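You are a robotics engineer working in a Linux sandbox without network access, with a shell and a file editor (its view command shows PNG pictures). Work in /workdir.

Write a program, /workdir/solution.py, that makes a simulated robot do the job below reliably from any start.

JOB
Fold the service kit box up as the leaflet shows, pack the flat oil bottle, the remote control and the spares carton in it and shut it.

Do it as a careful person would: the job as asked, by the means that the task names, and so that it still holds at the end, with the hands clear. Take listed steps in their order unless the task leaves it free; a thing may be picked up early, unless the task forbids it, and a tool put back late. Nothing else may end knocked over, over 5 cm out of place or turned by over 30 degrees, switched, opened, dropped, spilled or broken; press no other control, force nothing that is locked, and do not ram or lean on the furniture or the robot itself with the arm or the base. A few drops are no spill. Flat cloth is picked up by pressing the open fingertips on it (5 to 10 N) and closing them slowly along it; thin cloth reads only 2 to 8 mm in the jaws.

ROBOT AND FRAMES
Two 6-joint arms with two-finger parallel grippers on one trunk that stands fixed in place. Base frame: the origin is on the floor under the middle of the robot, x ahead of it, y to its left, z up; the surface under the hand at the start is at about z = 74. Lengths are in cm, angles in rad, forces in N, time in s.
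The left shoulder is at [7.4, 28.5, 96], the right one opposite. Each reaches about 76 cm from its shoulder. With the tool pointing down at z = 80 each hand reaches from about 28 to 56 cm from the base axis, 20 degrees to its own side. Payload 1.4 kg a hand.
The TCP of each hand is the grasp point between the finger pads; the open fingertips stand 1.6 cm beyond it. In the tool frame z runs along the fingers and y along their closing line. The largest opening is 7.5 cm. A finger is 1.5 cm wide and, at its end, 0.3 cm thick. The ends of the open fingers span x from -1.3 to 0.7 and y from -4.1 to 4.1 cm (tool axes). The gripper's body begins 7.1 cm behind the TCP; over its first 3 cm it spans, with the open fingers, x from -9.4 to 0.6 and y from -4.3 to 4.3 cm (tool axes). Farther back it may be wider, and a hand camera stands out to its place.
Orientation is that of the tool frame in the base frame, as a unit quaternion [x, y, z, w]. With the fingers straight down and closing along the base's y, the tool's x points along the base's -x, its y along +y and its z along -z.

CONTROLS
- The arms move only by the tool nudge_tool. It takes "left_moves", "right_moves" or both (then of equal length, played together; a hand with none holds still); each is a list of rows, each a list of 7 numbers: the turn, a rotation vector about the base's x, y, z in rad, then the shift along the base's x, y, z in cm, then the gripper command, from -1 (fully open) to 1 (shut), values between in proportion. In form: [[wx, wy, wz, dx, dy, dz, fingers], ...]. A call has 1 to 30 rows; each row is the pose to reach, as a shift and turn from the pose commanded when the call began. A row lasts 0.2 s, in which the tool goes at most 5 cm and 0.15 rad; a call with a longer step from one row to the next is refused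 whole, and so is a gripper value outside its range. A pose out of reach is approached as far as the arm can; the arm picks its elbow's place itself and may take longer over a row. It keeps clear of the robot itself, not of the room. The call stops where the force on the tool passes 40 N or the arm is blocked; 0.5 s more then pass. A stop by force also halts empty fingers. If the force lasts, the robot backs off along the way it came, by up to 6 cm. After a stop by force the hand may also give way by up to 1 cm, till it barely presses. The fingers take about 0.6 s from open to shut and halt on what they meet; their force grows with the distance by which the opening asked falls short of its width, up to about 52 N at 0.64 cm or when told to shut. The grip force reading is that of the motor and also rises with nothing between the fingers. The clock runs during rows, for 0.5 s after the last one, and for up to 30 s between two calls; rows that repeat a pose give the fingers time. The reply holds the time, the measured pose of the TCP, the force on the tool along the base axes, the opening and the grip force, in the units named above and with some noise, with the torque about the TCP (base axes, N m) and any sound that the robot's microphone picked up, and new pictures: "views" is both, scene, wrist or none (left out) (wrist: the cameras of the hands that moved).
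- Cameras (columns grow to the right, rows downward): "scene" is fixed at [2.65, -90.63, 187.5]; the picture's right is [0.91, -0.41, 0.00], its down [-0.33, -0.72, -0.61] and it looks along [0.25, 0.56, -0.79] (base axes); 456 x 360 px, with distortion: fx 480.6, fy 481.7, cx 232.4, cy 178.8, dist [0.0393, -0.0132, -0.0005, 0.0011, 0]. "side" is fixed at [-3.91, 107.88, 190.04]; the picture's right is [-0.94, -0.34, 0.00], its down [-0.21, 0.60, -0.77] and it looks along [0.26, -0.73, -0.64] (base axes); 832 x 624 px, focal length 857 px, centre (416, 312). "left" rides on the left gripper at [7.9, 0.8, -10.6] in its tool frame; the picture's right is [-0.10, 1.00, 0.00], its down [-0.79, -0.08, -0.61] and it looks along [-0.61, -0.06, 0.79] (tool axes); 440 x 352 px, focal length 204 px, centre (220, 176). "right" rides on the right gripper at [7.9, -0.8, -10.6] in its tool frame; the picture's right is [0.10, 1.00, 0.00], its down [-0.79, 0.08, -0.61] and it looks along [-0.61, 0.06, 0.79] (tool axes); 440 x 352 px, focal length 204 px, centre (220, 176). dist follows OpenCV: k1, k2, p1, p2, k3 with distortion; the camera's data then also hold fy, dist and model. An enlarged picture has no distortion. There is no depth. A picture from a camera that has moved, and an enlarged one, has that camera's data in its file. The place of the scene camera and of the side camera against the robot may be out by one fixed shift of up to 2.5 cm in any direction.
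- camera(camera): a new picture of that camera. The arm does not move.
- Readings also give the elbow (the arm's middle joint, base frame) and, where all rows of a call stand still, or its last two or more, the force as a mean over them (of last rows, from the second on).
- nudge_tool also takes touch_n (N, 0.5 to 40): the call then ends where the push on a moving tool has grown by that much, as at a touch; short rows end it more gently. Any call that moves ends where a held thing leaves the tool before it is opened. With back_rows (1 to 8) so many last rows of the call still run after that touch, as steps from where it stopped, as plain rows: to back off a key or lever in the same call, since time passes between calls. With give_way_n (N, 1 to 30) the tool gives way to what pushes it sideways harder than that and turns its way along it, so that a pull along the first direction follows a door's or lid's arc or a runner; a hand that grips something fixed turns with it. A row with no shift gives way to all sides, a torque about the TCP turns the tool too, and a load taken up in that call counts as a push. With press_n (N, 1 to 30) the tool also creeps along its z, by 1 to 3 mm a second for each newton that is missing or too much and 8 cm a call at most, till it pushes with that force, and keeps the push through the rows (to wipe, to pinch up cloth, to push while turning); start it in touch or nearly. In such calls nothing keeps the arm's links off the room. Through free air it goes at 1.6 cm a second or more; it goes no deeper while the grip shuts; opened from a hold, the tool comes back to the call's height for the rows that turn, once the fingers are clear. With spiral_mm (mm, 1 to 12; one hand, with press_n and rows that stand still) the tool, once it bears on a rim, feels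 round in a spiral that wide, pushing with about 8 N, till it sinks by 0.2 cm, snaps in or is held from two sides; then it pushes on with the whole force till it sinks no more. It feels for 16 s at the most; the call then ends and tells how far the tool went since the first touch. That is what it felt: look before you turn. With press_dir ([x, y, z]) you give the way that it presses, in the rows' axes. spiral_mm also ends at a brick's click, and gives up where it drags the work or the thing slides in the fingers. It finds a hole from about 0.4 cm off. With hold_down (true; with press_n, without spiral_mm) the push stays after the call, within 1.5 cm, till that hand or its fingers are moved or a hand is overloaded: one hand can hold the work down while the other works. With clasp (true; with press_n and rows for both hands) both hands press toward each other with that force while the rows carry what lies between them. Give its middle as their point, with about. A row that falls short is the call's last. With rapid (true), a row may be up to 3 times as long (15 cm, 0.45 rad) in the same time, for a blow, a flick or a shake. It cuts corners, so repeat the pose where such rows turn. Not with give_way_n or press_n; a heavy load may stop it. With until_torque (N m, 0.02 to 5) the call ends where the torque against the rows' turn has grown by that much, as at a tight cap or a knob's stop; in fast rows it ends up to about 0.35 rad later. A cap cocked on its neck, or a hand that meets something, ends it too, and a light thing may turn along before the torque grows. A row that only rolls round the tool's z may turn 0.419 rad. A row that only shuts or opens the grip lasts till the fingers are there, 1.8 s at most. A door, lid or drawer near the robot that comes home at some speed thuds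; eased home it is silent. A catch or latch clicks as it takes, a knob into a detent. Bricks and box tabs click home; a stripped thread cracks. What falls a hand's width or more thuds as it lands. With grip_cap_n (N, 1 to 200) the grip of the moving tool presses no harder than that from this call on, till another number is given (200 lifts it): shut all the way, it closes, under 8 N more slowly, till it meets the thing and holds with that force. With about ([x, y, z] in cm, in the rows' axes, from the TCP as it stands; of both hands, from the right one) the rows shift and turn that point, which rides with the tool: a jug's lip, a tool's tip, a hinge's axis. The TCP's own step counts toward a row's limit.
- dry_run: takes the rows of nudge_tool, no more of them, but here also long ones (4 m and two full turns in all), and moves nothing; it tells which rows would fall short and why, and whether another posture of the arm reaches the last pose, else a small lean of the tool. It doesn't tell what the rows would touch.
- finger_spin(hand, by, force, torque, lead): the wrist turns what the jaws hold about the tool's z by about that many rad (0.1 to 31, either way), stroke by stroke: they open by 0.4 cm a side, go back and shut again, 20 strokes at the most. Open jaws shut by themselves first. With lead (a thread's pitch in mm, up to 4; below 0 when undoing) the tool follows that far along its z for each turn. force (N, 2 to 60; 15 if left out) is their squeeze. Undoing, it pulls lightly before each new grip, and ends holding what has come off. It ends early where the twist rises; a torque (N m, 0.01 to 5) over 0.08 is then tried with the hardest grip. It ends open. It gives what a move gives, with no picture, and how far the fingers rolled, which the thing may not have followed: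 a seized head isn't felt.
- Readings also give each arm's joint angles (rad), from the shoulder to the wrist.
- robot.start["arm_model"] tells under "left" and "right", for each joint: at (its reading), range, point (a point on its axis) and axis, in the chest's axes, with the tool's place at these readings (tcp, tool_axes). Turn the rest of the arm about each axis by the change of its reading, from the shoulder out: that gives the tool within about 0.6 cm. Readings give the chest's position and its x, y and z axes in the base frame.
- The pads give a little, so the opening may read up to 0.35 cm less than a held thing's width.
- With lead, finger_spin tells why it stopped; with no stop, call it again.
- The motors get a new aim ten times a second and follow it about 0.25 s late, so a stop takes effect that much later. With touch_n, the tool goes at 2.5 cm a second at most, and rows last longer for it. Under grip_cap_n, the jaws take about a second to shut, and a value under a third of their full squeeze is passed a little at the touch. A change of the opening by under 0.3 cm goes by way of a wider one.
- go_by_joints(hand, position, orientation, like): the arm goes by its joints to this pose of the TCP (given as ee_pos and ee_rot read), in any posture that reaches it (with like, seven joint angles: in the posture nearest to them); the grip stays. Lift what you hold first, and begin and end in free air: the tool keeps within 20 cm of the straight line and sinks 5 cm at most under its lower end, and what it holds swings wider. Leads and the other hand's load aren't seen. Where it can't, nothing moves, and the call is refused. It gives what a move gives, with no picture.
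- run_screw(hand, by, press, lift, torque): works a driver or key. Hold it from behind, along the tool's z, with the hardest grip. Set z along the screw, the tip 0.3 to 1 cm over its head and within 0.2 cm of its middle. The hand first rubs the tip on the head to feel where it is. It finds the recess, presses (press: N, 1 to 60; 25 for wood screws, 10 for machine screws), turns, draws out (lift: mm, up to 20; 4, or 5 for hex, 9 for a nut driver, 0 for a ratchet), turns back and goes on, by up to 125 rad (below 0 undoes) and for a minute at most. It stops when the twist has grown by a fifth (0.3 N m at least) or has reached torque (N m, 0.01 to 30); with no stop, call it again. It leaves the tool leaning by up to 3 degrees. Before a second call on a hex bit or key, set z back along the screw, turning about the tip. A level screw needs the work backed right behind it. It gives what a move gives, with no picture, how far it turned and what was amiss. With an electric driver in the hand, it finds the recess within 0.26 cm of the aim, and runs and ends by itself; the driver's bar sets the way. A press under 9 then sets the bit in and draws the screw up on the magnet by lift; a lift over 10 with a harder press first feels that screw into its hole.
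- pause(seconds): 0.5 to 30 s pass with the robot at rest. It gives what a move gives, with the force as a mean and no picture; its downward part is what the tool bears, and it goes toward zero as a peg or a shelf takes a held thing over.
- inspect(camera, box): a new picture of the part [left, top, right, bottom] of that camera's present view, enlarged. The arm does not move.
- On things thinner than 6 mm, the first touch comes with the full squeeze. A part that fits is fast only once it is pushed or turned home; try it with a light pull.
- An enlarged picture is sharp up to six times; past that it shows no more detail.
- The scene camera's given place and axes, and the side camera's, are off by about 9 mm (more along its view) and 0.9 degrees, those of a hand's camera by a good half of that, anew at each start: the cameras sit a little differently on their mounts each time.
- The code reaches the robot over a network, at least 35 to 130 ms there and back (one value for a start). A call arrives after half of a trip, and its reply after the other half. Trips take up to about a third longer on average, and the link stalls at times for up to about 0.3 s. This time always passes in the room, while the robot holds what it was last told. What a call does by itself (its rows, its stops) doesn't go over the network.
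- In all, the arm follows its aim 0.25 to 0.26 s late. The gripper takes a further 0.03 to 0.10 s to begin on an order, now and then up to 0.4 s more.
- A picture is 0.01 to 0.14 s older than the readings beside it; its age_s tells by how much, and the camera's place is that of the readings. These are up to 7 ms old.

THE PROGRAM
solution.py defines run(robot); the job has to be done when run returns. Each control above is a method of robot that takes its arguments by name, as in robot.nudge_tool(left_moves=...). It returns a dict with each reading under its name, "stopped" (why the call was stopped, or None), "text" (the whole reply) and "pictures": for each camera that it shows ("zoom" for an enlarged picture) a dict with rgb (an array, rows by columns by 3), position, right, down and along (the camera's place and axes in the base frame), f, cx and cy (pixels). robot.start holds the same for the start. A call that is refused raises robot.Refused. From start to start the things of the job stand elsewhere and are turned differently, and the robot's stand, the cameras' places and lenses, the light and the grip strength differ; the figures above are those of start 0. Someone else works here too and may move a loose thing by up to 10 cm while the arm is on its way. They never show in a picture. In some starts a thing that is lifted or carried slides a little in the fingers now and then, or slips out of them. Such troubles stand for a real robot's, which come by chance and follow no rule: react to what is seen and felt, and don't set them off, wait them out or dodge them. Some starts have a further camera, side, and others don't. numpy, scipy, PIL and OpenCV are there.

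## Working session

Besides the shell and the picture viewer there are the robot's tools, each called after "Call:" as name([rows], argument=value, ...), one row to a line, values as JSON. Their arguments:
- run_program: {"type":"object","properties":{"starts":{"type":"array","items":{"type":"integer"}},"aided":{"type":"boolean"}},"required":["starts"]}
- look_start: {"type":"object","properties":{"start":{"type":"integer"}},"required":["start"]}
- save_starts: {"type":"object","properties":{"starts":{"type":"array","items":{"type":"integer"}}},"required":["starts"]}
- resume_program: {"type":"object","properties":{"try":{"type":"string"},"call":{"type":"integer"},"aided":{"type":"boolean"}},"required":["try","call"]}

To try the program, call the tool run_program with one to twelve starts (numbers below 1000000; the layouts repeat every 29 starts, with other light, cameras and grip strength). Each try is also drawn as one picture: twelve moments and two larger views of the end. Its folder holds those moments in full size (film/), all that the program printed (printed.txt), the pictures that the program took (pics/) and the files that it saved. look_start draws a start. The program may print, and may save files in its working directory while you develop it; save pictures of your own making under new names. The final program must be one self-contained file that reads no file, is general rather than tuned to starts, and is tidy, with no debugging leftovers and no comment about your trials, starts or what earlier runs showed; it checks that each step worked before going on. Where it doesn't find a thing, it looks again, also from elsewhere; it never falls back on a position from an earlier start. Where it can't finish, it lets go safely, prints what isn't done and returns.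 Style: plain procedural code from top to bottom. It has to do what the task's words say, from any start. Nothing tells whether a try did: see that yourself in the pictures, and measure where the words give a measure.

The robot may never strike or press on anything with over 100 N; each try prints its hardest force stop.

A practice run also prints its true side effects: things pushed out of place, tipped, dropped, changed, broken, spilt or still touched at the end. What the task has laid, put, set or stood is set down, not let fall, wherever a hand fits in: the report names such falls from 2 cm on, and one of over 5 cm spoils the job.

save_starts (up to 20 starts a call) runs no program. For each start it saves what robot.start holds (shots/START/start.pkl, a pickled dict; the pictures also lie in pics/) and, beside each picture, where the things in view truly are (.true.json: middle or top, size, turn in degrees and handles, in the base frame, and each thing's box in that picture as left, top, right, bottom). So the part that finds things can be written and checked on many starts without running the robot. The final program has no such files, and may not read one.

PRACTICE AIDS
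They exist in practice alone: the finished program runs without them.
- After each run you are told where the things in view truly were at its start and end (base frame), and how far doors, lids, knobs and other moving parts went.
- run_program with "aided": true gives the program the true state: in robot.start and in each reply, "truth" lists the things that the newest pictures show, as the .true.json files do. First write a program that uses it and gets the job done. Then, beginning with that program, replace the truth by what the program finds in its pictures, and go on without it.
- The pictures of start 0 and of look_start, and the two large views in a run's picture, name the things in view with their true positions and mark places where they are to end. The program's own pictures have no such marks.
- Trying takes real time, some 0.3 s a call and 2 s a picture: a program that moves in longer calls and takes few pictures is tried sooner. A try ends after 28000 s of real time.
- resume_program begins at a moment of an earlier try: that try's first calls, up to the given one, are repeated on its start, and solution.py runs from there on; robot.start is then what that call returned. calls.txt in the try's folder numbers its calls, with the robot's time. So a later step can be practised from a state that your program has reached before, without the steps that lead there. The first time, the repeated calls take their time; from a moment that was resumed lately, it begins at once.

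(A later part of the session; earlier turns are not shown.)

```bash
        raise Trouble('the hands did not come down on the card')
    move(step=0.8, still=2, **{hand: way[1:] for hand, way in ways.items()}); trace('left'); trace('right')
    move(**{hand: [{'f': np.zeros(3)}, above(hand, way[-1], 7)] for hand, way in ways.items()})
    S['est']['box'] = target.copy()


def drag(target):
    """A hand takes one of the upright side walls and draws the box to the target."""
    def pose(hand, name, place, lean, finger, share, w=0.0):
        origin, axes = box_frame(passage(target, share))
        _, point, axis, _ = PANELS[name]
        return aim(origin + axes @ vec(point[0], place, 2.2), axes @ askew(axis, cross(Z, axis), 0, lean, finger), w)

    hand, option = choose(lambda hand, *o: [pose(hand, *o, share) for share in (0, 0.5, 1)],
                          (('side+', 'side-'), (-3, 0), np.arange(-0.6, 0.61, 0.15), (1, -1)),
                          lambda hand, name, place, lean, finger: 0.01 * abs(place) + 0.2 * lean ** 2)
    say('drag', hand, option)
    withdraw()
    start = pose(hand, *option, 0, 3.4)
    travel(hand, above(hand, start, 6))
    move(**{hand: start})
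    move(still=4, grip_cap_n=30, **{hand: {'w': 0}})
    move(step=1.5, **{hand: [pose(hand, *option, share) for share in np.linspace(0.1, 1, 10)]}); trace(hand)
    settle(hand)
    move(still=2, grip_cap_n=200, **{hand: {'w': 3.4}})
    move(**{hand: above(hand, S['goal'][hand], 6)})
    S['est']['box'] = target.copy()


def bring(name=None):
    """Have the box at the work place; for a panel on the robot's side, with its crease over the bench."""
    target = S['place'].copy()
    inward = 9 if name is None else 11.2 if crease(name)[2][0] < -0.5 else 7
    target[0] = max(target[0], S['edge'] + inward)
    until(lambda: (np.abs(S['est']['box'] - target) < (1.2, 2.2, 0.08)).all(), None,
          slide if angle('back') + angle('lid') < 6 else drag, target)


# ---------------------------------------------------------------- folding

LENGTH = {'side': 4.82, 'wing': 4.05, 'flap': 3.92, 'inner': 4.64, 'front': 10.1}
# Force (N) at the free edge under which a crease gives way.
YIELD = {'side': 4.7, 'wing': 5.2, 'flap': 7, 'inner': 5.5, 'front': 3}
# Points on the shut fingers, from their tips in tool axes.
SHUT = np.array([(x, side * np.interp(h, (0, 3, 7), (0.25, 0.7, 2.3)), -h) for h in np.arange(0, 7, 0.25)
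                 for x in np.linspace(0.5, -0.5 - 0.87 * h, 5) for side in (1, -1)])
POSTURES = ((-0.15, 0.05, 0.25, 0.45, 0.65), np.arange(-1.8, 1.9, 0.3), (-0.5, -0.25, 0, 0.25, 0.5))


def springs_back(bent):
    """The angle at which a crease comes to rest after it was bent so far."""
    return 0.63 * (bent - 12)


def raised(name):
    """The angle by which a panel's free edge stands up, as seen from its crease."""
    if name != 'front':
        return angle(name)
    R, t = panel_frames(S['est'])['inner']
    at, _, out, up = crease('front')
    edge = t + R @ vec(0, -18.3, 0) - at
    return np.arctan2(edge @ up, edge @ out) / DEG


def break_crease(name, places):
    """One fingertip holds the flat card down inside the crease. The other finger grips the panel's cut edge,
    which sticks to it and comes up as the hand tilts over."""
    at, axis, out, up = crease(name)
    length, need = LENGTH[name.strip('+-')], YIELD[name.strip('+-')]
    inside, first, top = 6.7 - length, -3, 21

    def pose(place, lean, finger, tilt, w, press=0.0):
        tip = at + place * box_dir(*np.abs(PANELS[name][2])) - inside * out + CARD / 2 * up
        return {**aim(tip, askew(axis, out, tilt * DEG, lean, finger), w + 0.6, -finger, -press * (Z + 0.07 * out)), 'w': w}

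    def span(tilt):
        lift = max(0.1 + inside * np.sin(tilt * DEG), 0)
        return np.sqrt(length ** 2 - lift ** 2) + inside * np.cos(tilt * DEG)

    hand, (*option, press) = choose(
        lambda hand, *o: [pose(*o[:3], first, 6.5, o[3]), pose(*o[:3], top, 5.5, o[3])],
        (places, np.arange(-0.2, 0.21, 0.05), (1, -1), (21, 18)),
        lambda hand, place, lean, finger, press: 0.01 * abs(place - np.mean(places)) + 10 * lean ** 2 - 0.03 * press)
    say('break', name, hand, option, press)
    withdraw()
    start = pose(*option, first, 7.4)
    travel(hand, above(hand, start, 6))
    move(**{hand: above(hand, start, 0.7)})
    settle(hand)
    goal, shut = pose(*option, first, 6.4, press), span(top) - 0.9
    move(step=0.4, **{hand: [start, {'f': goal['f'], 'e': 0.7 * start['e']}]}); trace(hand)
    move(still=6, grip_cap_n=2.3 * need, **{hand: {**goal, 'w': shut, 'e': 0.7 * goal['e']}}); trace(hand)
    for part in np.array_split(np.arange(first, top + 0.1), 3):
        off = np.clip(S['reply'][hand + '_grip_width'] + 0.1 - span(part[0]), -1, 0.3)
        move(**{hand: [{**pose(*option, tilt, span(tilt) + off, press), 'w': shut} for tilt in part]}); trace(hand)
    call('pause', seconds=3)
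    move(step=0.7, **{hand: [pose(*option, top, OPEN, 10), pose(*option, 10, OPEN)]})
    move(grip_cap_n=200, **{hand: above(hand, pose(*option, 10, OPEN), 7)}, views=LAST); trace(hand)
    expect({'inner': 5, 'top': 9} if name == 'inner' else {name: 14})


def push_over(name, places, spots, force, upto):
    """The other hand holds the card down while a finger gets under a panel's raised edge and takes it over."""
    at, axis, out, up = crease(name)
    length, need = LENGTH[name.strip('+-')], YIELD[name.strip('+-')]
    begin = raised(name)
    lap = np.clip(length * np.sin(begin * DEG) - 0.2, 0.5, 1.4)

    def pose(place, tilt, lean, finger, a, off=0.0):
        ray, normal = turn(axis, a * DEG) @ out, turn(axis, a * DEG) @ up
        if a < 90:
            tip = length * ray - CARD / 2 * normal - np.interp(a, (45, 80), (lap, 1.4)) * up + off * out
            f = need * np.clip((a - begin) / max(begin + 5, 14), 0, 1) * normal - np.interp(a, (30, 60, 90), (7.5, 3.5, 0)) * ray
        else:
            tip, f = (length - 1.4) * ray - (CARD / 2 + off) * normal, 1.2 * need * normal
        return aim(at + place * box_dir(*np.abs(PANELS[name][2])) + tip, askew(axis, out, tilt, lean, finger),
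                   6.5, finger, f * (off == 0))

    hand, option, hold = choose_pair(
        lambda hand, *o: [pose(*o, begin, 0.9), pose(*o, max(begin, 35)), pose(*o, 90), pose(*o, upto)],
        (places, (-0.06, -0.13, -0.2), np.arange(-0.6, 0.61, 0.15), (1, -1)),
        lambda hand, place, tilt, lean, finger: 0.015 * abs(place - np.mean(places)) + 0.5 * lean ** 2 + 0.3 * tilt,
        spots, force, {name: 90}, {name: upto})
    say('push', name, hand, option, 'hold', held(hold))
    withdraw()
    take_hold(OTHER[hand], hold); trace(OTHER[hand])
    start = pose(*option, begin, 0.9)
    travel(hand, above(hand, start, 7))
    move(**{hand: above(hand, start, 0.6)})
    settle(hand)
    if begin < 40:
        low = 0.0
        if start['p'][2] < S['est']['table'][0] + 0.6:
            move(step=0.4, still=2, **{hand: {**start, 'f': -2.5 * Z}}); trace(hand)
            low = np.clip(miss(hand)[2], -0.3, 0.5)
        way = [start, {**pose(*option, begin), 'f': -2 * out}, {**pose(*option, begin), 'f': -5 * out}]
        move(step=0.35, views=V, **{hand: [{**goal, 'p': goal['p'] + low * Z} for goal in way]}); trace(hand)
        way = [pose(*option, begin + more) for more in (6, 14, 24)]
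        move(step=0.5, views=V, **{hand: [{**goal, 'p': goal['p'] + low * Z} for goal in way]}); trace(hand)
    else:
        move(**{hand: start})
    first, last = begin + (38 if begin < 40 else 10), min(upto, 136)
    push(hand, [pose(*option, a) for a in np.r_[np.linspace(min(first, last), last, max(int((last - begin) / 20), 2)), last]])
    if upto > last:
        for a, harder in ((140, 8), (144, 11), (upto, 13)):
            goal = pose(*option, a)
            move(step=0.5, still=3, views=V, **{hand: {**goal, 'f': harder * unit(goal['f'])}}); trace(hand)
        call('pause', seconds=12); trace(OTHER[hand])
    back = np.linspace(upto, 0.55 * upto, 4)[1:]
    move(step=1, views=LAST, **{hand: [pose(*option, a, 0.1) for a in back] + [above(hand, pose(*option, back[-1] - 10, 1), 6)]}); trace(hand)
    let_go(OTHER[hand])
    expect({name: springs_back(upto)})


def fold_panel(name):
    """One step toward a folded panel: off the bench if it lies flat, and else over."""
    bring(name if name[-1] in '+-' else None)
    sign = 1 if '+' in name else -1
    places = {'side': (-5, -2.5, 0, 2.5, 5), 'wing': (19, 21, 23, 25), 'flap': (-3, 0, 3), 'front': (-2, 0, 2)}[name.strip('+-')]
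    if LENGTH[name.strip('+-')] * np.sin(min(raised(name), 90) * DEG) < 0.5:
        break_crease('inner' if name == 'front' else name, places)
    elif 'side' in name:
        push_over(name, places, spots_at(-sign * vec(0, 2, 4, 5.5), (-3, 0, 3)), 22, 148)
    elif 'wing' in name:
        push_over(name, (22, 25), spots_at(sign * vec(-4, -1, 2), (14.5, 17), (2 * sign, 18), 0.02), 17, 148)
    elif name == 'flap':
        push_over(name, (-4, 0, 4), spots_at((-5, 0, 5), (19, 21), (0, 22)), 19, 92)
    else:
        push_over(name, places, spots_at((-3, 0, 3), (-1, 1, 3, 5)), 22, 92)


def turn_ear(name):
    """The shut fingers go round the corner and take the ear in with them."""
    bring()
    sx, sy = (1 if '+' in name else -1), (1 if 'rear' in name else -1)
    begin, upto = angle(name), 152 if 'rear' in name else 135
    steps = [a for a in (8, 22, 38, 58, 78, 100, 120, 138) if begin < a < upto] + [upto, upto]
    frames = {a: panel_frames(with_angles({name: a}))[name] for a in (begin, 8, 22, 38, 58, 80, 90, 100, 120, *steps)}

    def touch(R, a):
        """The fingertips' place on the blank, and from there to the point of the fingers that meets the ear."""
        share = np.clip(a / 70, 0, 1)
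        place = vec(sx * (11.3 + 1.7 * share), sy * (13.1 - 1.4 * share), 0)
        points = SHUT @ R.T @ frames[a][0]
        points = points[(np.abs(place + points)[:, :2] < (14.85, 13.8)).all(1)]
        return place, points[points[:, 2].argmax()]

    def pose(hand, lean, roll, swing, a, off=0.0, force=0.0):
        R, (axes, origin) = natural(hand, on_box(sx * 10, sy * 9), lean, roll, swing), frames[a]
        place, lead = touch(R, a)
        return aim(origin + axes @ (place - (CARD / 2 + lead[2] + off) * Z), R, f=force * axes[:, 2])

    def cost(hand, lean, roll, swing):
        R = natural(hand, on_box(sx * 10, sy * 9), lean, roll, swing)
        high = max(abs(sum(touch(R, a))[0]) - 10.15 for a in (8, 22, 38))
        return 0.15 * (lean ** 2 + swing ** 2) + 0.3 * max(high - 2.3, 0) + 0.08 * touch(R, upto)[1][2]

    hand, option, hold = choose_pair(
        lambda hand, *o: [pose(hand, *o, begin, 1.2), pose(hand, *o, 58 if begin < 58 else 100), pose(hand, *o, upto)],
        POSTURES, cost, spots_at(-sx * vec(-4, 0, 4), -sy * vec(-2, 2, 6), price=0.005), 20)
    say('ear', name, hand, option, 'hold', held(hold))
    withdraw()
    take_hold(OTHER[hand], hold)
    start = pose(hand, *option, begin, 1.2)
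    travel(hand, above(hand, start, 6))
    move(**{hand: start})
    push(hand, [pose(hand, *option, a, 0, 1.5) for a in steps], most=6)
    call('pause', seconds=6 if 'rear' in name else 3)
    move(step=1, views=LAST, **{hand: [pose(hand, *option, a, 0.1) for a in (120, 90, 80)] + [above(hand, pose(hand, *option, 80), 6)]}); trace(hand)
    let_go(OTHER[hand])
    expect({name: springs_back(upto)})


def stand_up(name):
    """One fingertip holds the base down while the other finger presses a side wall upright."""
    bring(name)
    at, axis, out, up = crease(name)

    def pose(place, tilt, lean, finger, w, force=0):
        R = askew(axis, out, tilt, lean, finger)
        return aim(at + place * box_dir(0, 1) - 1.5 * out + CARD / 2 * up, R, w, -finger, -force * Z)

    hand, option = choose(lambda hand, *o: [pose(*o, 4.5, 10), above(hand, pose(*o, 4.5), 7)],
                          ((-2, 0, 2), (0.03, 0.1, 0.2, 0.3), np.arange(-0.6, 0.61, 0.15), (1, -1)),
                          lambda hand, place, tilt, lean, finger: 0.01 * abs(place) + 0.4 * lean ** 2 + 0.3 * tilt)
    say('stand', name, hand, option)
    withdraw()
    travel(hand, above(hand, pose(*option, 5), 8))
    move(**{hand: [pose(*option, 5), pose(*option, 5, 10)]}); trace(hand)
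    shut = 1.5 * np.cos(option[1]) - 4.7 * np.sin(option[1]) - 0.2
    move(step=0.5, still=4, grip_cap_n=4, **{hand: pose(*option, max(shut, 0.5), 10)}); trace(hand)
    move(step=0.7, grip_cap_n=200, **{hand: [pose(*option, 4.5, 10), pose(*option, 4.5)]})
    move(views=LAST, **{hand: above(hand, pose(*option, 4.5), 8)}); trace(hand)
    expect({name: 88})


def roll_front():
    """One finger raises the front wall and takes the inner wall over the ears; then both squeeze it home."""
    bring()
    axis, out = box_dir(-1, 0), box_dir(0, -1)
    now = vec(angle('front'), angle('top'), angle('inner'))

    def pose(place, lean, finger, angles, tilt, f, off=0.0):
        angles = np.maximum(angles, now * vec(0, 1, 1))
        R, t = panel_frames(with_angles(dict(zip(('front', 'top', 'inner'), angles))))['inner']
        tip = t + R @ vec(place, np.interp(sum(angles), (100, 150), (-16.0, -17.0)), -CARD / 2) + off * out
        w = np.interp(sum(angles), (80, 110), (2, 5.5))
        if sum(angles) > 190:
            w = (on_box(0, -8.3) - tip) @ out / np.cos(tilt * DEG)
        return aim(tip, askew(axis, out, tilt * DEG, lean, finger), w, -finger, box_dir(0, *f))

    def straddle(place, lean, finger, y, z, tilt, w, f):
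        return aim(on_box(place, y, z), askew(axis, out, tilt * DEG, lean, finger), w, -finger, box_dir(0, *f))

    def way(hand, *o):
        if now[1] + now[2] < 70:
            goals = [pose(*o, now, -25, (0, 0), 3.3), pose(*o, now, -25, (0, 0)),
                     pose(*o, (70, now[1] + 4, now[2] + 4), -22, (1.5, 0)), pose(*o, (87, now[1] + 9, now[2] + 9), -15, (3, -1)),
                     pose(*o, (90, 28, 16), -15, (4, -4)), pose(*o, (90, 52, 20), -15, (3, -6.5))]
        else:
            goals = [straddle(*o, y, 6.3, -25, 7, (f, 0)) for y, f in ((-8.5, 0), (-5, 1.5), (-2.1, 3))]
        return goals + [pose(*o, (90, 72, 22), -15, (2.5, -8)), pose(*o, (90, 90, 26), -15, (2.5, -8)),
                        pose(*o, (90, 95, 38), -12, (3, -8)), pose(*o, (90, 95, 55), -6, (3, -6))]

    def squeeze(*o):
        return [straddle(*o, y, z, 8, w, (2, 0)) for y, z, w in ((-5.3, 1.1, 3.58), (-6, 0.9, 1.98), (-6.6, 0.9, 1.38), (-7.3, 0.9, 0.68))]

    hand, option, hold = choose_pair(lambda hand, *o: way(hand, *o)[::2] + squeeze(*o)[::3],
                                     ((-1.5, 0, 1.5), np.arange(-0.45, 0.46, 0.15), (1, -1)),
                                     lambda hand, place, lean, finger: 0.01 * abs(place) + 0.5 * lean ** 2,
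                                     spots_at((-3, 0, 3), (1, 3, 5, 7)), 22)
    say('roll', hand, option, 'hold', held(hold))
    goals = way(hand, *option)
    withdraw()
    take_hold(OTHER[hand], hold); trace(OTHER[hand])
    travel(hand, above(hand, goals[0], 5))
    move(views=V, **{hand: goals[0]}); trace(hand)
    push(hand, goals[1:], gain=0.4)
    heard = ''
    for goal in squeeze(*option):
        heard += move(step=0.5, still=3, views=V, **{hand: goal})['text']; trace(hand)
    for cap, down in ((7, 3), (10, 8), (14, 14), (20, 20), (12, 20), (8, 20)):
        if 'heard: click' in heard:
            break
        heard += move(step=0.5, still=6, grip_cap_n=cap, views=V, **{hand: {'w': 0, 'f': box_dir(0, 1, -down)}})['text']; trace(hand)
    move(still=2, grip_cap_n=200, **{hand: {'w': 3, 'f': np.zeros(3)}})
    move(views=LAST, **{hand: above(hand, S['goal'][hand], 11)}); trace(hand)
    let_go(OTHER[hand])
    expect({'front': 90, 'top': 85, 'inner': 95} if 'heard: click' in heard else {'front': 52, 'top': 55, 'inner': 63})


def raise_back():
    """One hand takes the flap and lifts the lid and the back wall by it."""
    bring()
    begin = max(angle('back'), 0)
    frames = {a: panel_frames(with_angles({'back': max(a, begin)}))['flap'] for a in range(0, 91, 10)}

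    def pose(hand, place, lean, finger, first, top, a, w=0.0, force=0.0):
        axes, origin = frames[a]
        tilt = max(first, angle('flap') - 90 + a)
        return aim(origin + axes @ vec(place, 29.4, 0), askew(box_dir(1, 0), box_dir(0, 1), tilt * DEG, lean, finger), w,
                   f=force * turn(box_dir(1, 0), a * DEG) @ box_dir(0, 0.5, 1))

    hand, option, hold = choose_pair(
        lambda hand, *o: [pose(hand, *o, a) for a in (0, o[-1], 30)],
        ((-4, 0, 4), np.arange(-0.6, 0.61, 0.15), (1, -1), (-30, -22), (60, 70, 80, 90)),
        lambda hand, place, lean, finger, first, top: 0.005 * abs(place) + 0.3 * lean ** 2 + 0.003 * (first - top),
        spots_at((-4, 0, 4), (-3, 0)), 16)
    say('raise', hand, option, 'hold', held(hold))
    withdraw()
    take_hold(OTHER[hand], hold)
    start, top = pose(hand, *option, 0, 4), option[-1]
    start['p'] = start['p'] + box_dir(0, 0.5, 0.6)
    travel(hand, {**start, 'p': start['p'] - 6 * start['R'][:, 2]})
    move(**{hand: start}); trace(hand)
    move(still=5, grip_cap_n=25, **{hand: pose(hand, *option, 0)}); trace(hand)
    move(step=1.2, **{hand: [pose(hand, *option, a, 0, 1.5) for a in range(10, top + 1, 10)]}); trace(hand)
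    call('pause', seconds=8)
    move(step=1.2, **{hand: [pose(hand, *option, a) for a in range(top - 10, top // 2 - 5, -10)]}); trace(hand)
    move(still=2, grip_cap_n=200, **{hand: {'w': 4}})
    away = S['goal'][hand]['p'] - 5 * S['goal'][hand]['R'][:, 2]
    move(views=LAST, **{hand: [{'p': away}, {'p': away + 3 * Z}]}); trace(hand)
    let_go(OTHER[hand])
    expect({'back': 0.3 * top})
E
cat > p5_pack.py <<'E'


# ---------------------------------------------------------------- the things to be packed

# name: width, length, height, how far from its middle a fingertip may press on it, and its place in the box
ITEMS = {'oil bottle': (3.8, 10.7, 2.0, 1.5, (-5.9, 0)),
         'remote control': (3.6, 9.6, 1.7, 4.2, (5.9, 0)),
         'spares carton': (4.4, 6.6, 2.0, 2.3, (0, 3))}


def footprint(name, pose, across=0.0, along=0.0):
    """Points on the bench under a thing at a pose (x, y, turn), with a border round it."""
    half = vec(ITEMS[name][0] / 2 + across, ITEMS[name][1] / 2 + along, 0)
    grid = np.array([(x, y, 0) for x in np.linspace(-1, 1, 5) for y in np.linspace(-1, 1, 7)]) * half
    return grid @ turn(Z, pose[2]).T + vec(*pose[:2], S['est']['table'][0])


def hover(hand, name, goal, heights):
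    """Come down over a thing step by step and look at it each time; goal() gives the hand's goal from its pose."""
    for height in heights:
        for _ in range(3):
            before, wanted = S['items'][name], above(hand, goal(), height)
            if margin(hand, goal()) < -0.02:
                raise Trouble('the %s is out of reach' % name)
            far = np.linalg.norm(wanted['p'] - S['goal'][hand]['p']) > 8
            views = wrist_views(travel(hand, wanted, 'wrist') if far else move(views='wrist', **{hand: wanted}))
            found = find_item(name, views, before)
            if found is None:
                S['items'][name] = None
                raise Trouble('the %s is not where it was' % name)
            found[2] = before[2] + (found[2] - before[2] + np.pi / 2) % np.pi - np.pi / 2
            S['items'][name] = found
            if np.linalg.norm(found[:2] - before[:2]) < 0.25 * height:
                break


def draw_in(name):
    """The shut fingertips press on a thing that lies far off and draw it nearer."""
    def spot(hand):
        x, y, turned = S['items'][name]
        ends = [vec(x, y, S['est']['table'][0] + ITEMS[name][2]) + way * ITEMS[name][3] * turn(Z, turned)[:, 1] for way in (1, -1)]
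        return min(ends, key=lambda p: np.linalg.norm(p - SHOULDER[hand]))

    def way(hand, lean, roll):
        p = spot(hand)
        out = outward(hand, p)
        length = np.clip((p - SHOULDER[hand]) @ out - 43, 4, 22)
        R = natural(hand, p, lean, roll)
        return [aim(p + 0.25 * Z, R, f=-7 * Z), aim(p + 0.25 * Z - length * out, R, f=-7 * Z - 2 * out)]

    hand = 'left' if S['items'][name][1] > 0 else 'right'
    option = choose(way, (np.arange(0, 1.11, 0.1), (-1.57, -1.2, 0, 1.2, 1.57)), lambda hand, lean, roll: 0.3 * lean ** 2, (hand,))[1]
    say('draw', name, hand, option)
    withdraw()
    hover(hand, name, lambda: way(hand, *option)[0], (7, 2.5))
    first, last = way(hand, *option)
    move(**{hand: above(hand, first, 0.8)})
    settle(hand)
    move(step=0.5, still=2, **{hand: first}); trace(hand)
    move(step=1, **{hand: [{'f': last['f']}, last]}); trace(hand)
    let_go(hand)
    S['items'][name] = S['items'][name] + (last['p'] - first['p']) * vec(1, 1, 0)
    withdraw()
    seek(name)


def grip_pose(pose, z, way, lean, w, swing=0.0):
    """Fingers across a thing that lies at a pose (x, y, turn) on a surface at height z."""
    R = tool_axes(-Z, way * turn(Z, pose[2])[:, 0]) @ turn(X, swing) @ turn(Y, lean)
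    return aim(vec(*pose[:2], z + 0.45 + 0.5 * abs(lean)) + 0.6 * np.tan(lean) * unit(R[:, 0] * vec(1, 1, 0)), R, w)


def carry(name, target, z):
    """Take a thing across its width and set it down at a target (x, y, turn) on a surface at height z."""
    width = ITEMS[name][0]

    def ends(hand, first, second, lean, swing):
        return [grip_pose(S['items'][name], S['est']['table'][0], first, lean, width + 2.6, swing),
                grip_pose(target, z, second, lean, width + 1)]

    if S['items'][name] is None:
        seek(name)
    try:
        hand, option = choose(ends, ((1, -1), (1, -1), np.arange(-0.45, 0.46, 0.15), (-0.15, 0, 0.15)),
                              lambda hand, first, second, lean, swing: 0.3 * lean ** 2 + 3 * swing ** 2)
    except Trouble:
        return draw_in(name)
    say('carry', name, hand, option)
    withdraw()
    hover(hand, name, lambda: ends(hand, *option)[0], (8, 2.8))
    take, put = ends(hand, *option)
    settle(hand)
    move(step=0.8, **{hand: take}); trace(hand)
    if miss(hand)[2] > 0.8:
        raise Trouble('a finger came down on the %s' % name)
    move(still=5, grip_cap_n=25, **{hand: {'w': 0}}); trace(hand)
    holds = lambda: abs(S['reply'][hand + '_grip_width'] - width + 0.15) < 0.6
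    if not holds():
        raise Trouble('the fingers missed the %s' % name)
    S['holding ' + hand], S['items'][name] = True, None
    move(**{hand: above(hand, {**take, 'w': 0}, 3.5)})
    if holds():
        travel(hand, above(hand, {**put, 'w': 0}, 3.5)); trace(hand)
    if not holds():
        raise Trouble('the %s slipped out of the fingers' % name)
    settle(hand)
    move(step=0.8, **{hand: [{**put, 'w': 0}, {'f': -3 * Z}]}); trace(hand)
    move(still=3, grip_cap_n=200, **{hand: {'w': put['w'], 'f': np.zeros(3)}})
    S['holding ' + hand], S['items'][name] = False, target.copy()
    views = wrist_views(move(views='wrist', **{hand: above(hand, put, 9)})); trace(hand)
    S['items'][name] = find_item(name, views, target)


def seek(name):
    """Find a thing again: in the last pictures, or else from more and more places."""
    for stations in ((), LOOKOUTS, MORE_LOOKOUTS):
        if stations:
            withdraw()
        S['items'][name] = find_item(name, look_around(stations) if stations else S.pop('views', []))
        if S['items'][name] is not None:
            return
    raise Trouble('the %s is nowhere to be seen' % name)


def in_the_way(points, place):
    """Which of the points the blank passes over on its way to the work place, or the fingers do there."""
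    hit = np.zeros(len(points), bool)
    for share in np.linspace(0, 1, 9):
        origin, axes = box_frame(passage(place, share))
        x, y, _ = ((points - origin) @ axes).T
        for half, low, high in ((15, -13.5, 13.5), (13.5, 13.5, 27), (9.8, -18.6, 32)) + ((6, -22.5, 35.5), (17.5, -15.5, 26)) * (share == 1):
            hit |= (np.abs(x) < half) & (y > low) & (y < high)
    return hit


def choose_place():
    """Where to work on the box: square to the robot, within both arms' reach, and with few things in the way."""
    turned = np.pi * np.round(S['est']['box'][2] / np.pi)
    x = min(np.clip(S['edge'] + 13, 36, 40), S['far'][np.abs(MAP_Y) < 28].min() - 17)
    places = [vec(x, y * np.cos(turned), turned) for y in (-9, -11, -7, -13, -5)]
    return min(places, key=lambda place: sum(in_the_way(footprint(n, pose), place).any() for n, pose in S['items'].items()))


def park(name):
    """Put a thing down on a free part of the bench, out of the box's way."""
    if S['items'][name] is None:
        seek(name)
    now = S['items'][name]
    shoulder = SHOULDER['left' if now[1] > 0 else 'right']
    others = np.vstack([footprint(n, pose) for n, pose in S['items'].items() if n != name and pose is not None] + [np.zeros(3)])
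    places = [vec(x, shoulder[1] + y, turned) for x in range(24, 54, 2) for y in range(-22, 23, 2) for turned in (0, np.pi / 2)]
    places.sort(key=lambda p: abs(np.linalg.norm(p[:2] - shoulder[:2]) - 36) + 0.5 * np.linalg.norm(p[:2] - now[:2]))
    for place in places:
        points = footprint(name, place, 2.5, 1)
        cells = np.int32((points[:, :2] - (MAP_X[0], MAP_Y[0])) / 0.5)
        if (S['free'][cells[:, 0], cells[:, 1]].all() and np.linalg.norm(place[:2] - shoulder[:2]) < 50
                and cdist(points, others).min() > 2 and not in_the_way(points, S['place']).any()):
            say('park', name, place)
            return carry(name, place, S['est']['table'][0])
    raise Trouble('there is no free place for the %s' % name)


def pack(name):
    bring()
    carry(name, vec(*on_box(*ITEMS[name][4])[:2], S['est']['box'][2]), on_box(0, 0, CARD)[2])


def packed(name):
    if S['items'][name] is None:
        return False
    origin, axes = box_frame()
    return (np.abs((footprint(name, S['items'][name]) - origin) @ axes)[:, :2] < (10.8, 8.8)).all()


# ---------------------------------------------------------------- shutting

def lid_angles(total, flap=None):
    """The lid turned by a total angle from lying flat: first the back wall rises, then the lid bends."""
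    return {'back': min(total, 90), 'lid': max(total - 90, 0), 'flap': angle('flap') if flap is None else flap}


def bear_on(frame, place, R, edge):
    """Where the shut fingers' tips are when they touch a lid panel from outside, over a place on it,
    and how far they then stand off the card."""
    axes, origin = frame
    points = SHUT @ R.T @ axes
    lead = points[(place[1] + points[:, 1] > edge[0]) & (place[1] + points[:, 1] < edge[1]), 2].max()
    return origin + axes @ vec(*place, -CARD / 2 - lead), lead


def lower_lid(upto=145):
    """The shut fingers take the lid up and over while the other hand holds the front wall down."""
    begin = min(angle('back') + angle('lid'), upto - 1)
    frames = {a: panel_frames(with_angles(lid_angles(a)))['lid'] for a in (30, 45, 60, 75, 90, 105, 118, 130, 138, upto)}
    frames[begin] = panel_frames(S['est'])['lid']

    def pose(hand, lean, roll, swing, a, force=2.0):
        R = natural(hand, on_box(0, 5), lean, roll, swing)
        tip, lead = bear_on(frames[a], (0, np.interp(a, (20, 60, 110, 145), (26.9, 26.0, 26.0, 24))), R, (13, 28.3))
        return {**aim(tip, R, f=force * frames[a][0] @ vec(0, -np.interp(a, (30, 60), (1.5, 0)), 1)), 'lead': lead}

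    hand, option, hold = choose_pair(
        lambda hand, *o: [pose(hand, *o, a) for a in (begin, 90, 118, upto)], POSTURES,
        lambda hand, lean, roll, swing: 0.15 * (lean ** 2 + swing ** 2) + 0.1 * pose(hand, lean, roll, swing, 90)['lead'],
        [(0.003 * abs(x), on_box(x, -7.95, 5.1)) for x in (-6, -3, 0, 3, 6)], 12, lid_angles(118), lid_angles(132), lid_angles(upto))
    say('lower', hand, option, 'hold', held(hold))
    withdraw()
    take_hold(OTHER[hand], hold); trace(OTHER[hand])
    start = pose(hand, *option, begin, 0)
    start['p'] = start['p'] + box_dir(0, 4)
    travel(hand, above(hand, start, 6))
    move(**{hand: start})
    for part in ((begin, 30, 45, 60, 75), (90, 105, 118), (130, 138, upto)):
        way = [pose(hand, *option, a) for a in part if a >= begin]
        if way:
            move(step=1.2, views=V, **{hand: way}); trace(hand)
    call('pause', seconds=8)
    back_off(OTHER[hand], 6)
    expect(lid_angles(upto))
    return hand


def tuck_flap(rear):
    """The front hand takes the lid over by its flap; the rear hand stands behind the back wall as a post
    while the flap is pressed in and led down behind the front wall."""
    front, rests, now = OTHER[rear], angle('flap'), 90 + angle('lid')
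    path = [(now, rests), (now + 3, rests + 8), (150, 70), (153, 85), (156, 98), (160, 108), (164, 110), (168, 110), (171, 108)]

    def pose(hand, lean, roll, swing, a, b, share=1.0, off=0.0):
        R, frames = natural(hand, on_box(0, -8), lean, roll, swing), panel_frames(with_angles(lid_angles(a, b)))
        tip, lead = bear_on(frames['flap'], (0, 30.6), R, (28.3, 32.2))
        levers = [tip - frames[name][1] - frames[name][0] @ vec(0, y, 0) for name, y in (('lid', 12.95), ('flap', 28.27))]
        f = np.linalg.solve([cross(box_dir(1, 0), lever) for lever in levers] + [box_dir(1, 0)],
                            vec(25, np.interp(b, (rests, 100), (4, 25)), 0))
        return {**aim(tip - off * frames['flap'][0][:, 2], R, f=share * f), 'lead': lead}

    def flap_cost(hand, *o):
        first, last = pose(hand, *o, *path[0]), pose(hand, *o, *path[-1])
        return (0.1 * (o[0] ** 2 + o[2] ** 2) + 0.3 * first['lead'] + last['lead'] - 0.5 * (SHUT @ last['R'].T)[:, 2].min()
                + 0.5 * abs(last['R'][:, 2] @ box_dir(0, 1) - 0.65))

    def post(hand, lean, roll, swing, force=0.0):
        R = natural(hand, on_box(0, 9), lean, roll, swing)
        points = SHUT @ R.T @ box_frame()[1]
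        lead = [-points[(points[:, 2] > low) & (points[:, 2] < 4.9), 1].min() for low in (-9, 3.9)]
        return {**aim(on_box(0, 8.5 + lead[0], -points[:, 2].min()), R, f=force * box_dir(0, -0.2, -1)), 'lead': lead}

    busy = arm_balls(rear, S['goal'][rear])
    options = [f for f in ranked(front, lambda hand, *o: [pose(hand, *o, *path[k]) for k in (0, 5, -1)],
                                 ((-0.15, 0.05, 0.25, 0.45, 0.65, 0.85), np.arange(-1.8, 1.9, 0.3), (-0.75, -0.5, -0.25, 0, 0.25, 0.5, 0.75)), flap_cost)
               if gap(arm_balls(front, f[2][0]), busy) > 2]
    if not options:
        raise Trouble('the flap cannot be reached')
    option = options[0][1]
    say('tuck', option, [round(g['lead'], 2) for g in options[0][2]], options[0][2][0]['R'][:, 2])
    start = pose(front, *option, *path[0], 0, 2)
    move(**{front: [{'p': start['p'] + box_dir(0, -7, 1), 'R': start['R']}, {'p': start['p'] + box_dir(0, -2, 1)}]}, views=V); trace(front)
    move(step=1, **{front: [pose(front, *option, *path[0], 0, 1), pose(front, *option, *path[1])]}, views=V); trace(front)
    back_off(rear, 5)
    card = card_balls()
    posts = [f for f in ranked(rear, lambda hand, *o: [post(hand, *o, 20)], POSTURES,
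                               lambda hand, *o: 0.2 * (o[0] ** 2 + o[2] ** 2) + 0.1 * post(hand, *o)['lead'][0] - 0.5 * np.diff(post(hand, *o)['lead'])[0])
             if gap(arm_balls(rear, f[2][0]), (card[0][card[0][:, 2] > on_box(0, 0, 6.5)[2]], 0.3)) > 0]
    if not posts:
        raise Trouble('there is no room behind the box')
    say('post', posts[0][1], posts[0][2][0]['lead'], posts[0][2][0]['R'][:, 2])
    stand = post(rear, *posts[0][1])
    move(**{rear: [above(rear, {**stand, 'p': stand['p'] + box_dir(0, 2)}, 14), above(rear, {**stand, 'p': stand['p'] + box_dir(0, 2.5)}, 8)]}, views=V); trace(rear)
    move(**{rear: [{**stand, 'p': stand['p'] + box_dir(0, 1.5, 0.6)}, {'p': stand['p'] + box_dir(0, 0, 0.5)}]})
    settle(rear)
    move(still=2, **{rear: [stand, post(rear, *posts[0][1], 20)]}, views=V); trace(rear)
    S['est']['box'] = S['est']['box'] + box_dir(0, 0.2)
    push(front, [pose(front, *option, *step) for step in path[2:]], most=16)
    peek()
    last = S['goal'][front]
    move(step=0.5, **{front: {'p': last['p'] + box_dir(0, -1.5, 0.6), 'f': np.zeros(3)}}, views=V); trace(front)
    peek()
    move(**{front: {'p': last['p'] + box_dir(0, -2, 6)}}, views=V); trace(front)
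    move(**{front: [{'p': on_box(0, -4.5, 10)}, {'p': on_box(0, -4.5, 7.5)}]}, views=V); trace(front)
    push(front, [aim(on_box(0, -4.5, z), last['R'], f=-3 * Z) for z in (6.5, 5.7, 5.1, 4.9, 4.9)], most=12)
    call('pause', seconds=10)
    move(**{rear: [{'f': np.zeros(3)}, {'p': stand['p'] + box_dir(0, 2, 1)}, {'p': stand['p'] + box_dir(0, 2, 9)}]}, views=V); trace(rear)
    move(step=0.7, **{front: [{'f': np.zeros(3)}, {'p': on_box(0, -5, 9)}]}, views=V); trace(front)
    expect({'back': 90, 'lid': 90, 'flap': 90})


def shut_lid():
    bring()
    tuck_flap(lower_lid())
E
cat > p6_job.py <<'E'


# ---------------------------------------------------------------- the job

LOOKOUTS = ((26, 22, 0.1, 0), (36, 24, 0.5, 0))
MORE_LOOKOUTS = ((24, 40, 0.2, 0.6), (38, 34, 0.5, 0.3), (36, 13, 0.3, 0), (44, 18, 0.55, 0))


def find_everything():
    withdraw()
    views = look_around(LOOKOUTS)
    withdraw()
    if not find_blank(views + [look('scene')]):
        views += look_around(MORE_LOOKOUTS)
        withdraw()
        if not find_blank(views):
            raise Trouble('the flat box is nowhere to be seen')
    survey()
    map_bench(views)
    for name in ITEMS:
        S['views'] = views
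        seek(name)
    observe()


def make_room():
    S['place'] = choose_place()
    say('place', S['place'], 'edge', S['edge'], 'far', S['far'].min())
    for name in ITEMS:
        until(lambda: S['items'][name] is not None and not in_the_way(footprint(name, S['items'][name]), S['place']).any(),
              None, park, name)


def fold_box():
    for name in ('side+', 'side-'):
        until(lambda: angle(name) > 81, name, fold_panel, name, tries=6)
    for name, least in (('ear+', 60), ('ear-', 60), ('rear+', 78), ('rear-', 78)):
        until(lambda: angle(name) > least, name, turn_ear, name)
    for name in ('side+', 'side-'):
        until(lambda: angle(name) > 84.5, name, stand_up, name)
    until(lambda: raised('front') > 30, 'front', fold_panel, 'front', tries=6)
    until(lambda: angle('front') > 80 and angle('top') + angle('inner') > 160, 'front', roll_front)
    for name in ('rear+', 'rear-'):
        until(lambda: angle(name) > 78, name, turn_ear, name)
    for name, least in (('wing+', 84), ('wing-', 84), ('flap', 35)):
        until(lambda: angle(name) > least, name, fold_panel, name, tries=6)
    until(lambda: angle('back') + angle('lid') > 13, 'lid', raise_back)


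def pack_box():
    for name in ITEMS:
        until(lambda: packed(name), None, pack, name, tries=6)


def shut_box():
    until(lambda: angle('back') > 80 and angle('back') + angle('lid') > 172, 'lid', shut_lid, tries=TRIES)


def job(robot):
    start_estimates(robot.start)
    start_arms(robot)
    steps = [('finding the box and the things', find_everything), ('making room', make_room),
             ('folding the box', fold_box), ('packing it', pack_box), ('shutting it', shut_box)]
    try:
        while steps:
            steps[0][1]()
            steps.pop(0)
        withdraw()
        print('The box is folded, packed and shut.')
    except (Trouble, robot.Refused) as why:
        print('Stopped because %s. Not done: %s.' % (why, ', '.join(step[0] for step in steps)))
        say('STOPPED', why)
        release()
E
cat > d0.py <<'E'

# ======== development harness
import pickle, time, traceback, base64
LOG = []
MOCK = False
V = None
LAST = 'wrist'
TRIES = 2
AID = {'blank', 'bench', 'item', 'track'}
_call = call
def call(name, **args):
    r = _call(name, **args)
    S['n'] = S.get('n', 0) + 1
    rec = {k: v for k, v in r.items() if k not in ('pictures', 'text')}
    rec['pics'] = {c: {a: b for a, b in p.items() if a != 'rgb'} for c, p in (r.get('pictures') or {}).items()}
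    if not MOCK:
        for c, p in (r.get('pictures') or {}).items():
            cv2.imwrite('c%03d_%s.png' % (S['n'], c), p['rgb'][:, :, ::-1])
        LOG.append((S['n'], name, args, rec, pickle.dumps({k: v for k, v in S.items() if k not in ('robot', 'reply', 'views', 'scene', 'free', 'T') and not k.startswith('_')})))
    T = things(r); S.setdefault('T', {}).update(T)
    if r.get('stopped'): say('STOP', r['stopped'][:110])
    snd = [l for l in r['text'].split('\n') if l and name == 'nudge_tool' and not l.startswith(('left_', 'right_', 'chest', 'time_s')) and 'joints allow' not in l and 'stops so far' not in l and not r.get('stopped')]
    if snd: say('NOTE', snd)
    return r
_take_view = take_view
def take_view(camera, pic):
    v = _take_view(camera, pic) if 'rgb' in pic else {}
    v['n'] = S.get('n', 0)
    return v
def note(kind, **data):
    if not MOCK: LOG.append((S.get('n', 0), kind, data, {}, pickle.dumps({k: v for k, v in S.items() if k not in ('robot', 'reply', 'views', 'scene', 'free') and not k.startswith('_')})))
def ids(views): return [(v['n'], v.get('camera')) for v in views]
def say(*a):
    with open('out.txt', 'a') as f: f.write('[%d] ' % S.get('n', 0) + ' '.join(str(np.round(x, 2)) if isinstance(x, (np.ndarray, float)) else str(tuple(round(float(y), 2) if isinstance(y, float) else y for y in x)) if isinstance(x, (tuple, list)) else str(x) for x in a) + '\n')
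NAMES = {'left side': 'side-', 'right side': 'side+', 'left front ear': 'ear-', 'right front ear': 'ear+', 'left back ear': 'rear-', 'right back ear': 'rear+', 'front wall': 'front', 'wall top': 'top', 'inner wall': 'inner', 'back wall': 'back', 'lid': 'lid', 'lid flap': 'flap', 'left lid wing': 'wing-', 'right lid wing': 'wing+', 'flat oil bottle': 'oil bottle'}
def things(r):
    out = {}
    for x in r.get('truth') or []:
        n = x['name'].replace('service kit ', '').replace('box ', '')
        if NAMES.get(n, n) in PANELS or NAMES.get(n, n) in ITEMS or n == 'box': out[NAMES.get(n, n)] = x
    return out
def true_box(T):
    b = T['box']; a = np.radians(b['yaw']); num = []
    for n in ('front', 'back'):
        if n in T: num.append((vec(*T[n]['pivot']) - b['centre']) * (1 if n == 'back' else -1))
    for n in ('side+', 'side-'):
        if n in T: num.append(turn(Z, np.pi / 2) @ (vec(*T[n]['pivot']) - b['centre']) * (1 if n == 'side+' else -1))
    if num:
        d = np.sum(num, 0); a2 = np.arctan2(-d[0], d[1]); a += np.clip((a2 - a + np.pi) % (2 * np.pi) - np.pi, -.009, .009)
    return vec(*b['centre'][:2], a)
def hinges(r, T=None):
    T = T or things(r); out = []
    for n in CREASES + ['box']:
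        if n in T:
            t = '%s=%.0f' % (n, T[n]['now']) if n != 'box' else 'box %s %s t%s' % (T['box']['centre'], T['box']['yaw'], T['box']['tilt'])
            if t.replace('-0', '0') != S.setdefault('_h', {}).get(n, n + '=0'): out.append(t)
            S['_h'][n] = t.replace('-0', '0')
    return ' '.join(out)
def peek(tag='', rad=16):
    if MOCK or 'side' not in S['cams']: return
    p = S['cams']['side']; L = (on_box(0, 0, 3) - p['position']) @ picture_axes(p); u, v = p['f'] * L[:2] / L[2] + [p['cx'], p['cy']]; s = p['f'] * rad / L[2]
    r = call('inspect', camera='side', box=[int(max(0, u - s * 1.3)), int(max(0, v - s)), int(min(832, u + s * 1.3)), int(min(624, v + s))]); say(tag, 'peek', hinges(r))
def run(robot):
    np.set_printoptions(suppress=True, linewidth=200)
    try:
        if RESUME:
            S.update(pickle.loads(base64.b64decode(RESUME))); S['robot'] = robot; S['reply'] = robot.start
            if 'scene' not in S: S['scene'] = _take_view('scene', {**S['cams']['scene'], 'rgb': np.zeros((360, 456, 3), 'u1')})
            if 'edge' in S: S['free'] = true_free()
        else:
            if not MOCK: pickle.dump({k: v for k, v in robot.start.items()}, open('start.pkl', 'wb'))
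            S['cams'] = {c: {a: b for a, b in p.items() if a != 'rgb'} for c, p in robot.start['pictures'].items()}
            S['T'] = things(robot.start)
        main(robot)
    except Exception:
        say(traceback.format_exc())
    finally:
        say('END', S['reply']['time_s'])
        if not MOCK: pickle.dump(LOG, open('log.pkl', 'wb'))
def held(hold): return (*(box_frame()[1].T @ (hold['p'] - on_box(0, 0)))[:2], *hold['R'][:2, 2])
def trace(h, tag=''):
    if MOCK: return
    r = S['reply']; o, A = box_frame(); g = S['goal'][h]; R = hand_pose(h)[1]
    f = lambda v, k=1: ','.join('%.*f' % (k, x) for x in v)
    z = A.T @ R[:, 2]; want = g['p'] + g['e'] * g['R'][:, 1]
    say(tag, h[0].upper(), f(A.T @ (want - o)), 'miss', f(A.T @ (fingertip(h) - want)), 'tilt', f(np.degrees(np.arctan2(z[:2], -z[2])), 0), 'w', r[h + '_grip_width'], '%.0fN' % r[h + '_finger_force'],
        'f', f(A.T @ g['f'], 0), 'F', f(A.T @ vec(*r.get(h + '_mean force', r[h + '_ft_force'])), 0), hinges(r))
# ---- truth in place of seeing
LAYOUT = [(48.9, -0.1), (47.8, 7.6), (40.8, -7.7), (46.6, -1.6), (46.8, 1.0), (44.8, -10.8), (48.4, -14.9), (41.3, -7.9), (46.2, -12.2), (41.1, -7.5), (45.5, -19.4), (33.7, -17.7), (39.0, -18.0), (41.3, -12.5), (47.6, -1.7), (47.0, -3.3), (49.7, -14.3), (45.3, -8.2), (47.5, -9.7), (38.1, 8.0), (43.0, -7.5), (51.2, -11.6), (41.1, 8.3), (38.4, -16.5), (46.2, -6.3), (50.3, -16.5), (52.7, 5.4), (37.8, -1.9), (44.3, -2.1)]
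EDGES = [23,23,21,25,31,23,25,21,22,22,27,19,17,30,25,31,27,28,29,23,23,33,23,18,28,22,31,17,25]
FEET = [(70,-2,72,-34),(66,-8,76,26),(56,36,65,-4),(71,29,73,-12),(76,4,80,36),(68,27,72,-12),(66,-26,70,12),(60,-30,72,5),(69,-38,69,5),(64,15,66,-24),(72,20,78,-20),(53,14,67,-25),(59,27,65,-15),(72,22,74,-22),(66,23,73,-15),(71,15,77,-30),(70,20,76,-20),(73,6,73,-32),(70,-7,72,30),(63,-30,72,8),(62,31,73,-8),(71,17,79,-22),(63,21,69,-12),(55,-22,60,20),(70,-22,78,15),(65,10,66,-28),(72,11,76,-28),(60,18,70,-14),(66,0,74,35)]
def gauged(b):
    g, at = S['gauge'], S['anchor']
    return np.r_[(turn(Z, g[2]) @ vec(*(b[:2] - at[:2]), 0))[:2] + at[:2] + g[:2], b[2] + g[2]]
def true_free():
    x, y = np.meshgrid(MAP_X, MAP_Y, indexing='ij')
    return (x > S['edge'] + 1) & (x < S['far'][None] - 2) & (y > -48) & (y < 42) & ((y < 32) | (x < 42))
def find_blank(views):
    note('find_blank', views=ids(views))
    S['anchor'] = true_box(S['T']); S['est']['box'] = S['anchor'].copy(); S['gauge'] = np.zeros(3)
    S['lay'] = int(np.argmin(np.linalg.norm(np.array(LAYOUT) - S['anchor'][:2], axis=1)))
    return True
_survey = survey
def survey():
    if not MOCK: say('agree', _survey())
    S['gauge'] = S['est']['box'] - S['anchor']; say('layout', S.get('lay'), 'gauge', S['gauge'], S['est']['table'])
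def map_bench(views):
    note('map_bench', views=ids(views))
    S['edge'] = EDGES[S['lay']] + S['gauge'][0]; x0, y0, x1, y1 = FEET[S['lay']]
    ends = sorted([(y0, x0), (y1, x1)])
    S['far'] = np.where((MAP_Y > ends[0][0] - 2) & (MAP_Y < ends[1][0] + 2), np.interp(MAP_Y, *zip(*ends)), 200.0)
    S['free'] = true_free()
def find_item(name, views, near=None):
    note('find_item', name=name, views=ids(views), near=near)
    if MOCK and near is not None: return near.copy()
    if MOCK and S['items'].get(name) is not None: return S['items'][name]
    if not views or name not in S['T']: return None
    x = S['T'][name]; b = gauged(vec(*x['centre'][:2], np.radians(x['yaw'])))
    if near is not None: say('item', name, b - near, 'z', x['centre'][2], 'tilt', x['tilt'])
    return b
def track(views, name):
    note('track', name=name, views=ids(views))
    if MOCK: return
    T = S['T']; b = gauged(true_box(T)); b[2] = S['est']['box'][2] + (b[2] - S['est']['box'][2] + np.pi) % (2 * np.pi) - np.pi
    S['est']['box'] = b
    expect({n: T[n]['now'] for n in CREASES if n in T})
    say('SEEN t=%.0f' % S['reply']['time_s'], b, ' '.join('%s=%.0f' % (n, angle(n)) for n in CREASES if abs(angle(n)) > 1.5))
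E
cat > e0.py <<'E'
def main(robot):
    job(robot)
E
cat > mock.py <<'E'
"""kinematic mock: python3 dev/mock.py start  (uses solution.py)"""
import sys,pickle,json,glob,os,time
sys.path.insert(0,'/workdir/dev')
from lay import layout
def load(path='/workdir/solution.py'):
    G={}; exec(compile(open(path).read(),path,'exec'),G); return G
class Mock:
    class Refused(Exception): pass
    def __init__(s,G,n):
        s.G=G; s.start=pickle.load(open('/workdir/shots/%d/start.pkl'%n,'rb')); s.start['truth']=list(layout(n).values()); s.r=dict(s.start); s.t=0; s.calls=0
    def nudge_tool(s,**k):
        G=s.G; np=G['np']; S=G['S']; r=dict(s.r); r['stopped']=None; r['text']='heard: click' if k.get('grip_cap_n')==14 else ''; r['truth']=[]; r['pictures']={}
        for h in G['HANDS']:
            if h+'_moves' in k:
                q=S['want'][h].copy(); w=S['goal'][h]['w']
                if k.get('grip_cap_n')==25 and S['goal'][h]['p'][2]<75.1 and abs(S['goal'][h]['R'][2,1])<.3: s.hold=h,(4.2 if h=='left' else 3.6)
                if k.get('grip_cap_n')==200: s.hold=None
                if getattr(s,'hold',None) and s.hold[0]==h: w=s.hold[1]
                if h=='left': q=(q-[0,0,0,0,np.pi,0])*[-1,1,1,1,-1,-1]
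                r[h+'_joint angles']=[q[0],q[1],0,*q[2:]]; r[h+'_grip_width']=round(w,2); n=len(k[h+'_moves']); r[h+'_finger_force']=10
                if k.get('views'): r['pictures'][h]={}
        s.t+=0.2*n+0.7; s.calls+=1; r['time_s']=s.t; s.r=r
        g=G['gap'](*[G['arm_balls'](h,S['goal'][h]) for h in G['HANDS']])
        if g<1: G['say']('ARMS',g)
        return r
    def pause(s,seconds): s.t+=seconds; return s.r
    def inspect(s,**k): return {**s.r,'pictures':{'zoom':{}}}
    def camera(s,**k): return {**s.r,'pictures':{k['camera']:{}}}
if __name__=='__main__':
    d='/workdir/tmp/m%s'%sys.argv[1]; os.makedirs(d,exist_ok=True); os.chdir(d); open('out.txt','w').close()
    G=load(); G['MOCK']=True
    m=Mock(G,int(sys.argv[1]))
    if len(sys.argv)>2:
        L=pickle.load(open('/workdir/'+sys.argv[2]+'/log.pkl','rb')); m.r=[l for l in L if l[0]<=int(sys.argv[3]) and 'left_ee_pos' in l[3]][-1][3]; m.r['text']=''; m.r['pictures']={}; m.start=m.r
    t=time.time(); G['run'](m); print(open('out.txt').read(), 'cpu %.1f'%(time.time()-t),'sim %.0f'%m.t,'calls',m.calls)
E
cd /workdir; python3 dev/build.py dev/e0.py; OMP_NUM_THREADS=1 python3 dev/mock.py 7 | cut -c1-200
```

```text
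[5] layout 7 gauge [0. 0. 0.] [74.]
[7] Traceback (most recent call last):
  File "/workdir/solution.py", line 1688, in run
    main(robot)
    ~~~~^^^^^^^
  File "/workdir/solution.py", line 1745, in main
    job(robot)
    ~~~^^^^^^^
  File "/workdir/solution.py", line 1607, in job
    steps[0][1]()
    ~~~~~~~~~~~^^
  File "/workdir/solution.py", line 1568, in make_room
    S['place'] = choose_place()
                 ~~~~~~~~~~~~^^
  File "/workdir/solution.py", line 1393, in choose_place
    return min(places, key=lambda place: sum(in_the_way(footprint(n, pose), place).any() for n, pose in S['items'].items()))
  File "/workdir/solution.py", line 1393, in <lambda>
    return min(places, key=lambda place: sum(in_the_way(footprint(n, pose), place).any() for n, pose in S['items'].items()))
                                         ~~~^^^^^^^^^^^^^^^^^^^^^^^^^^^^^^^^^^^^^^^^^^^^^^^^^^^^^^^^^^^^^^^^^^^^^^^^^^^^^^^
  File "/workdir/solution.py", line 1393, in <genexpr>
    return min(places, key=lambda place: sum(in_the_way(footprint(n, pose), place).any() for n, pose in S['items'].items()))
                                             ~~~~~~~~~~^^^^^^^^^^^^^^^^^^^^^^^^^^^
  File "/workdir/solution.py", line 1383, in in_the_way
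    for half, low, high in ((15, -13.5, 13.5), (13.5, 13.5, 27), (9.8, -18.6, 32)) + ((6, -22.5, 35.5), (17.5, -15.5, 26)) * (share == 1):
                                                                                     ~~~~~~~~~~~~~~~~~~~~~~~~~~~~~~~~~~~~~~^~~~~~~~~~~~~~
TypeError: can't multiply sequence by non-int of type 'numpy.bool'

[7] END 15.7
 cpu 0.3 sim 16 calls 5
```

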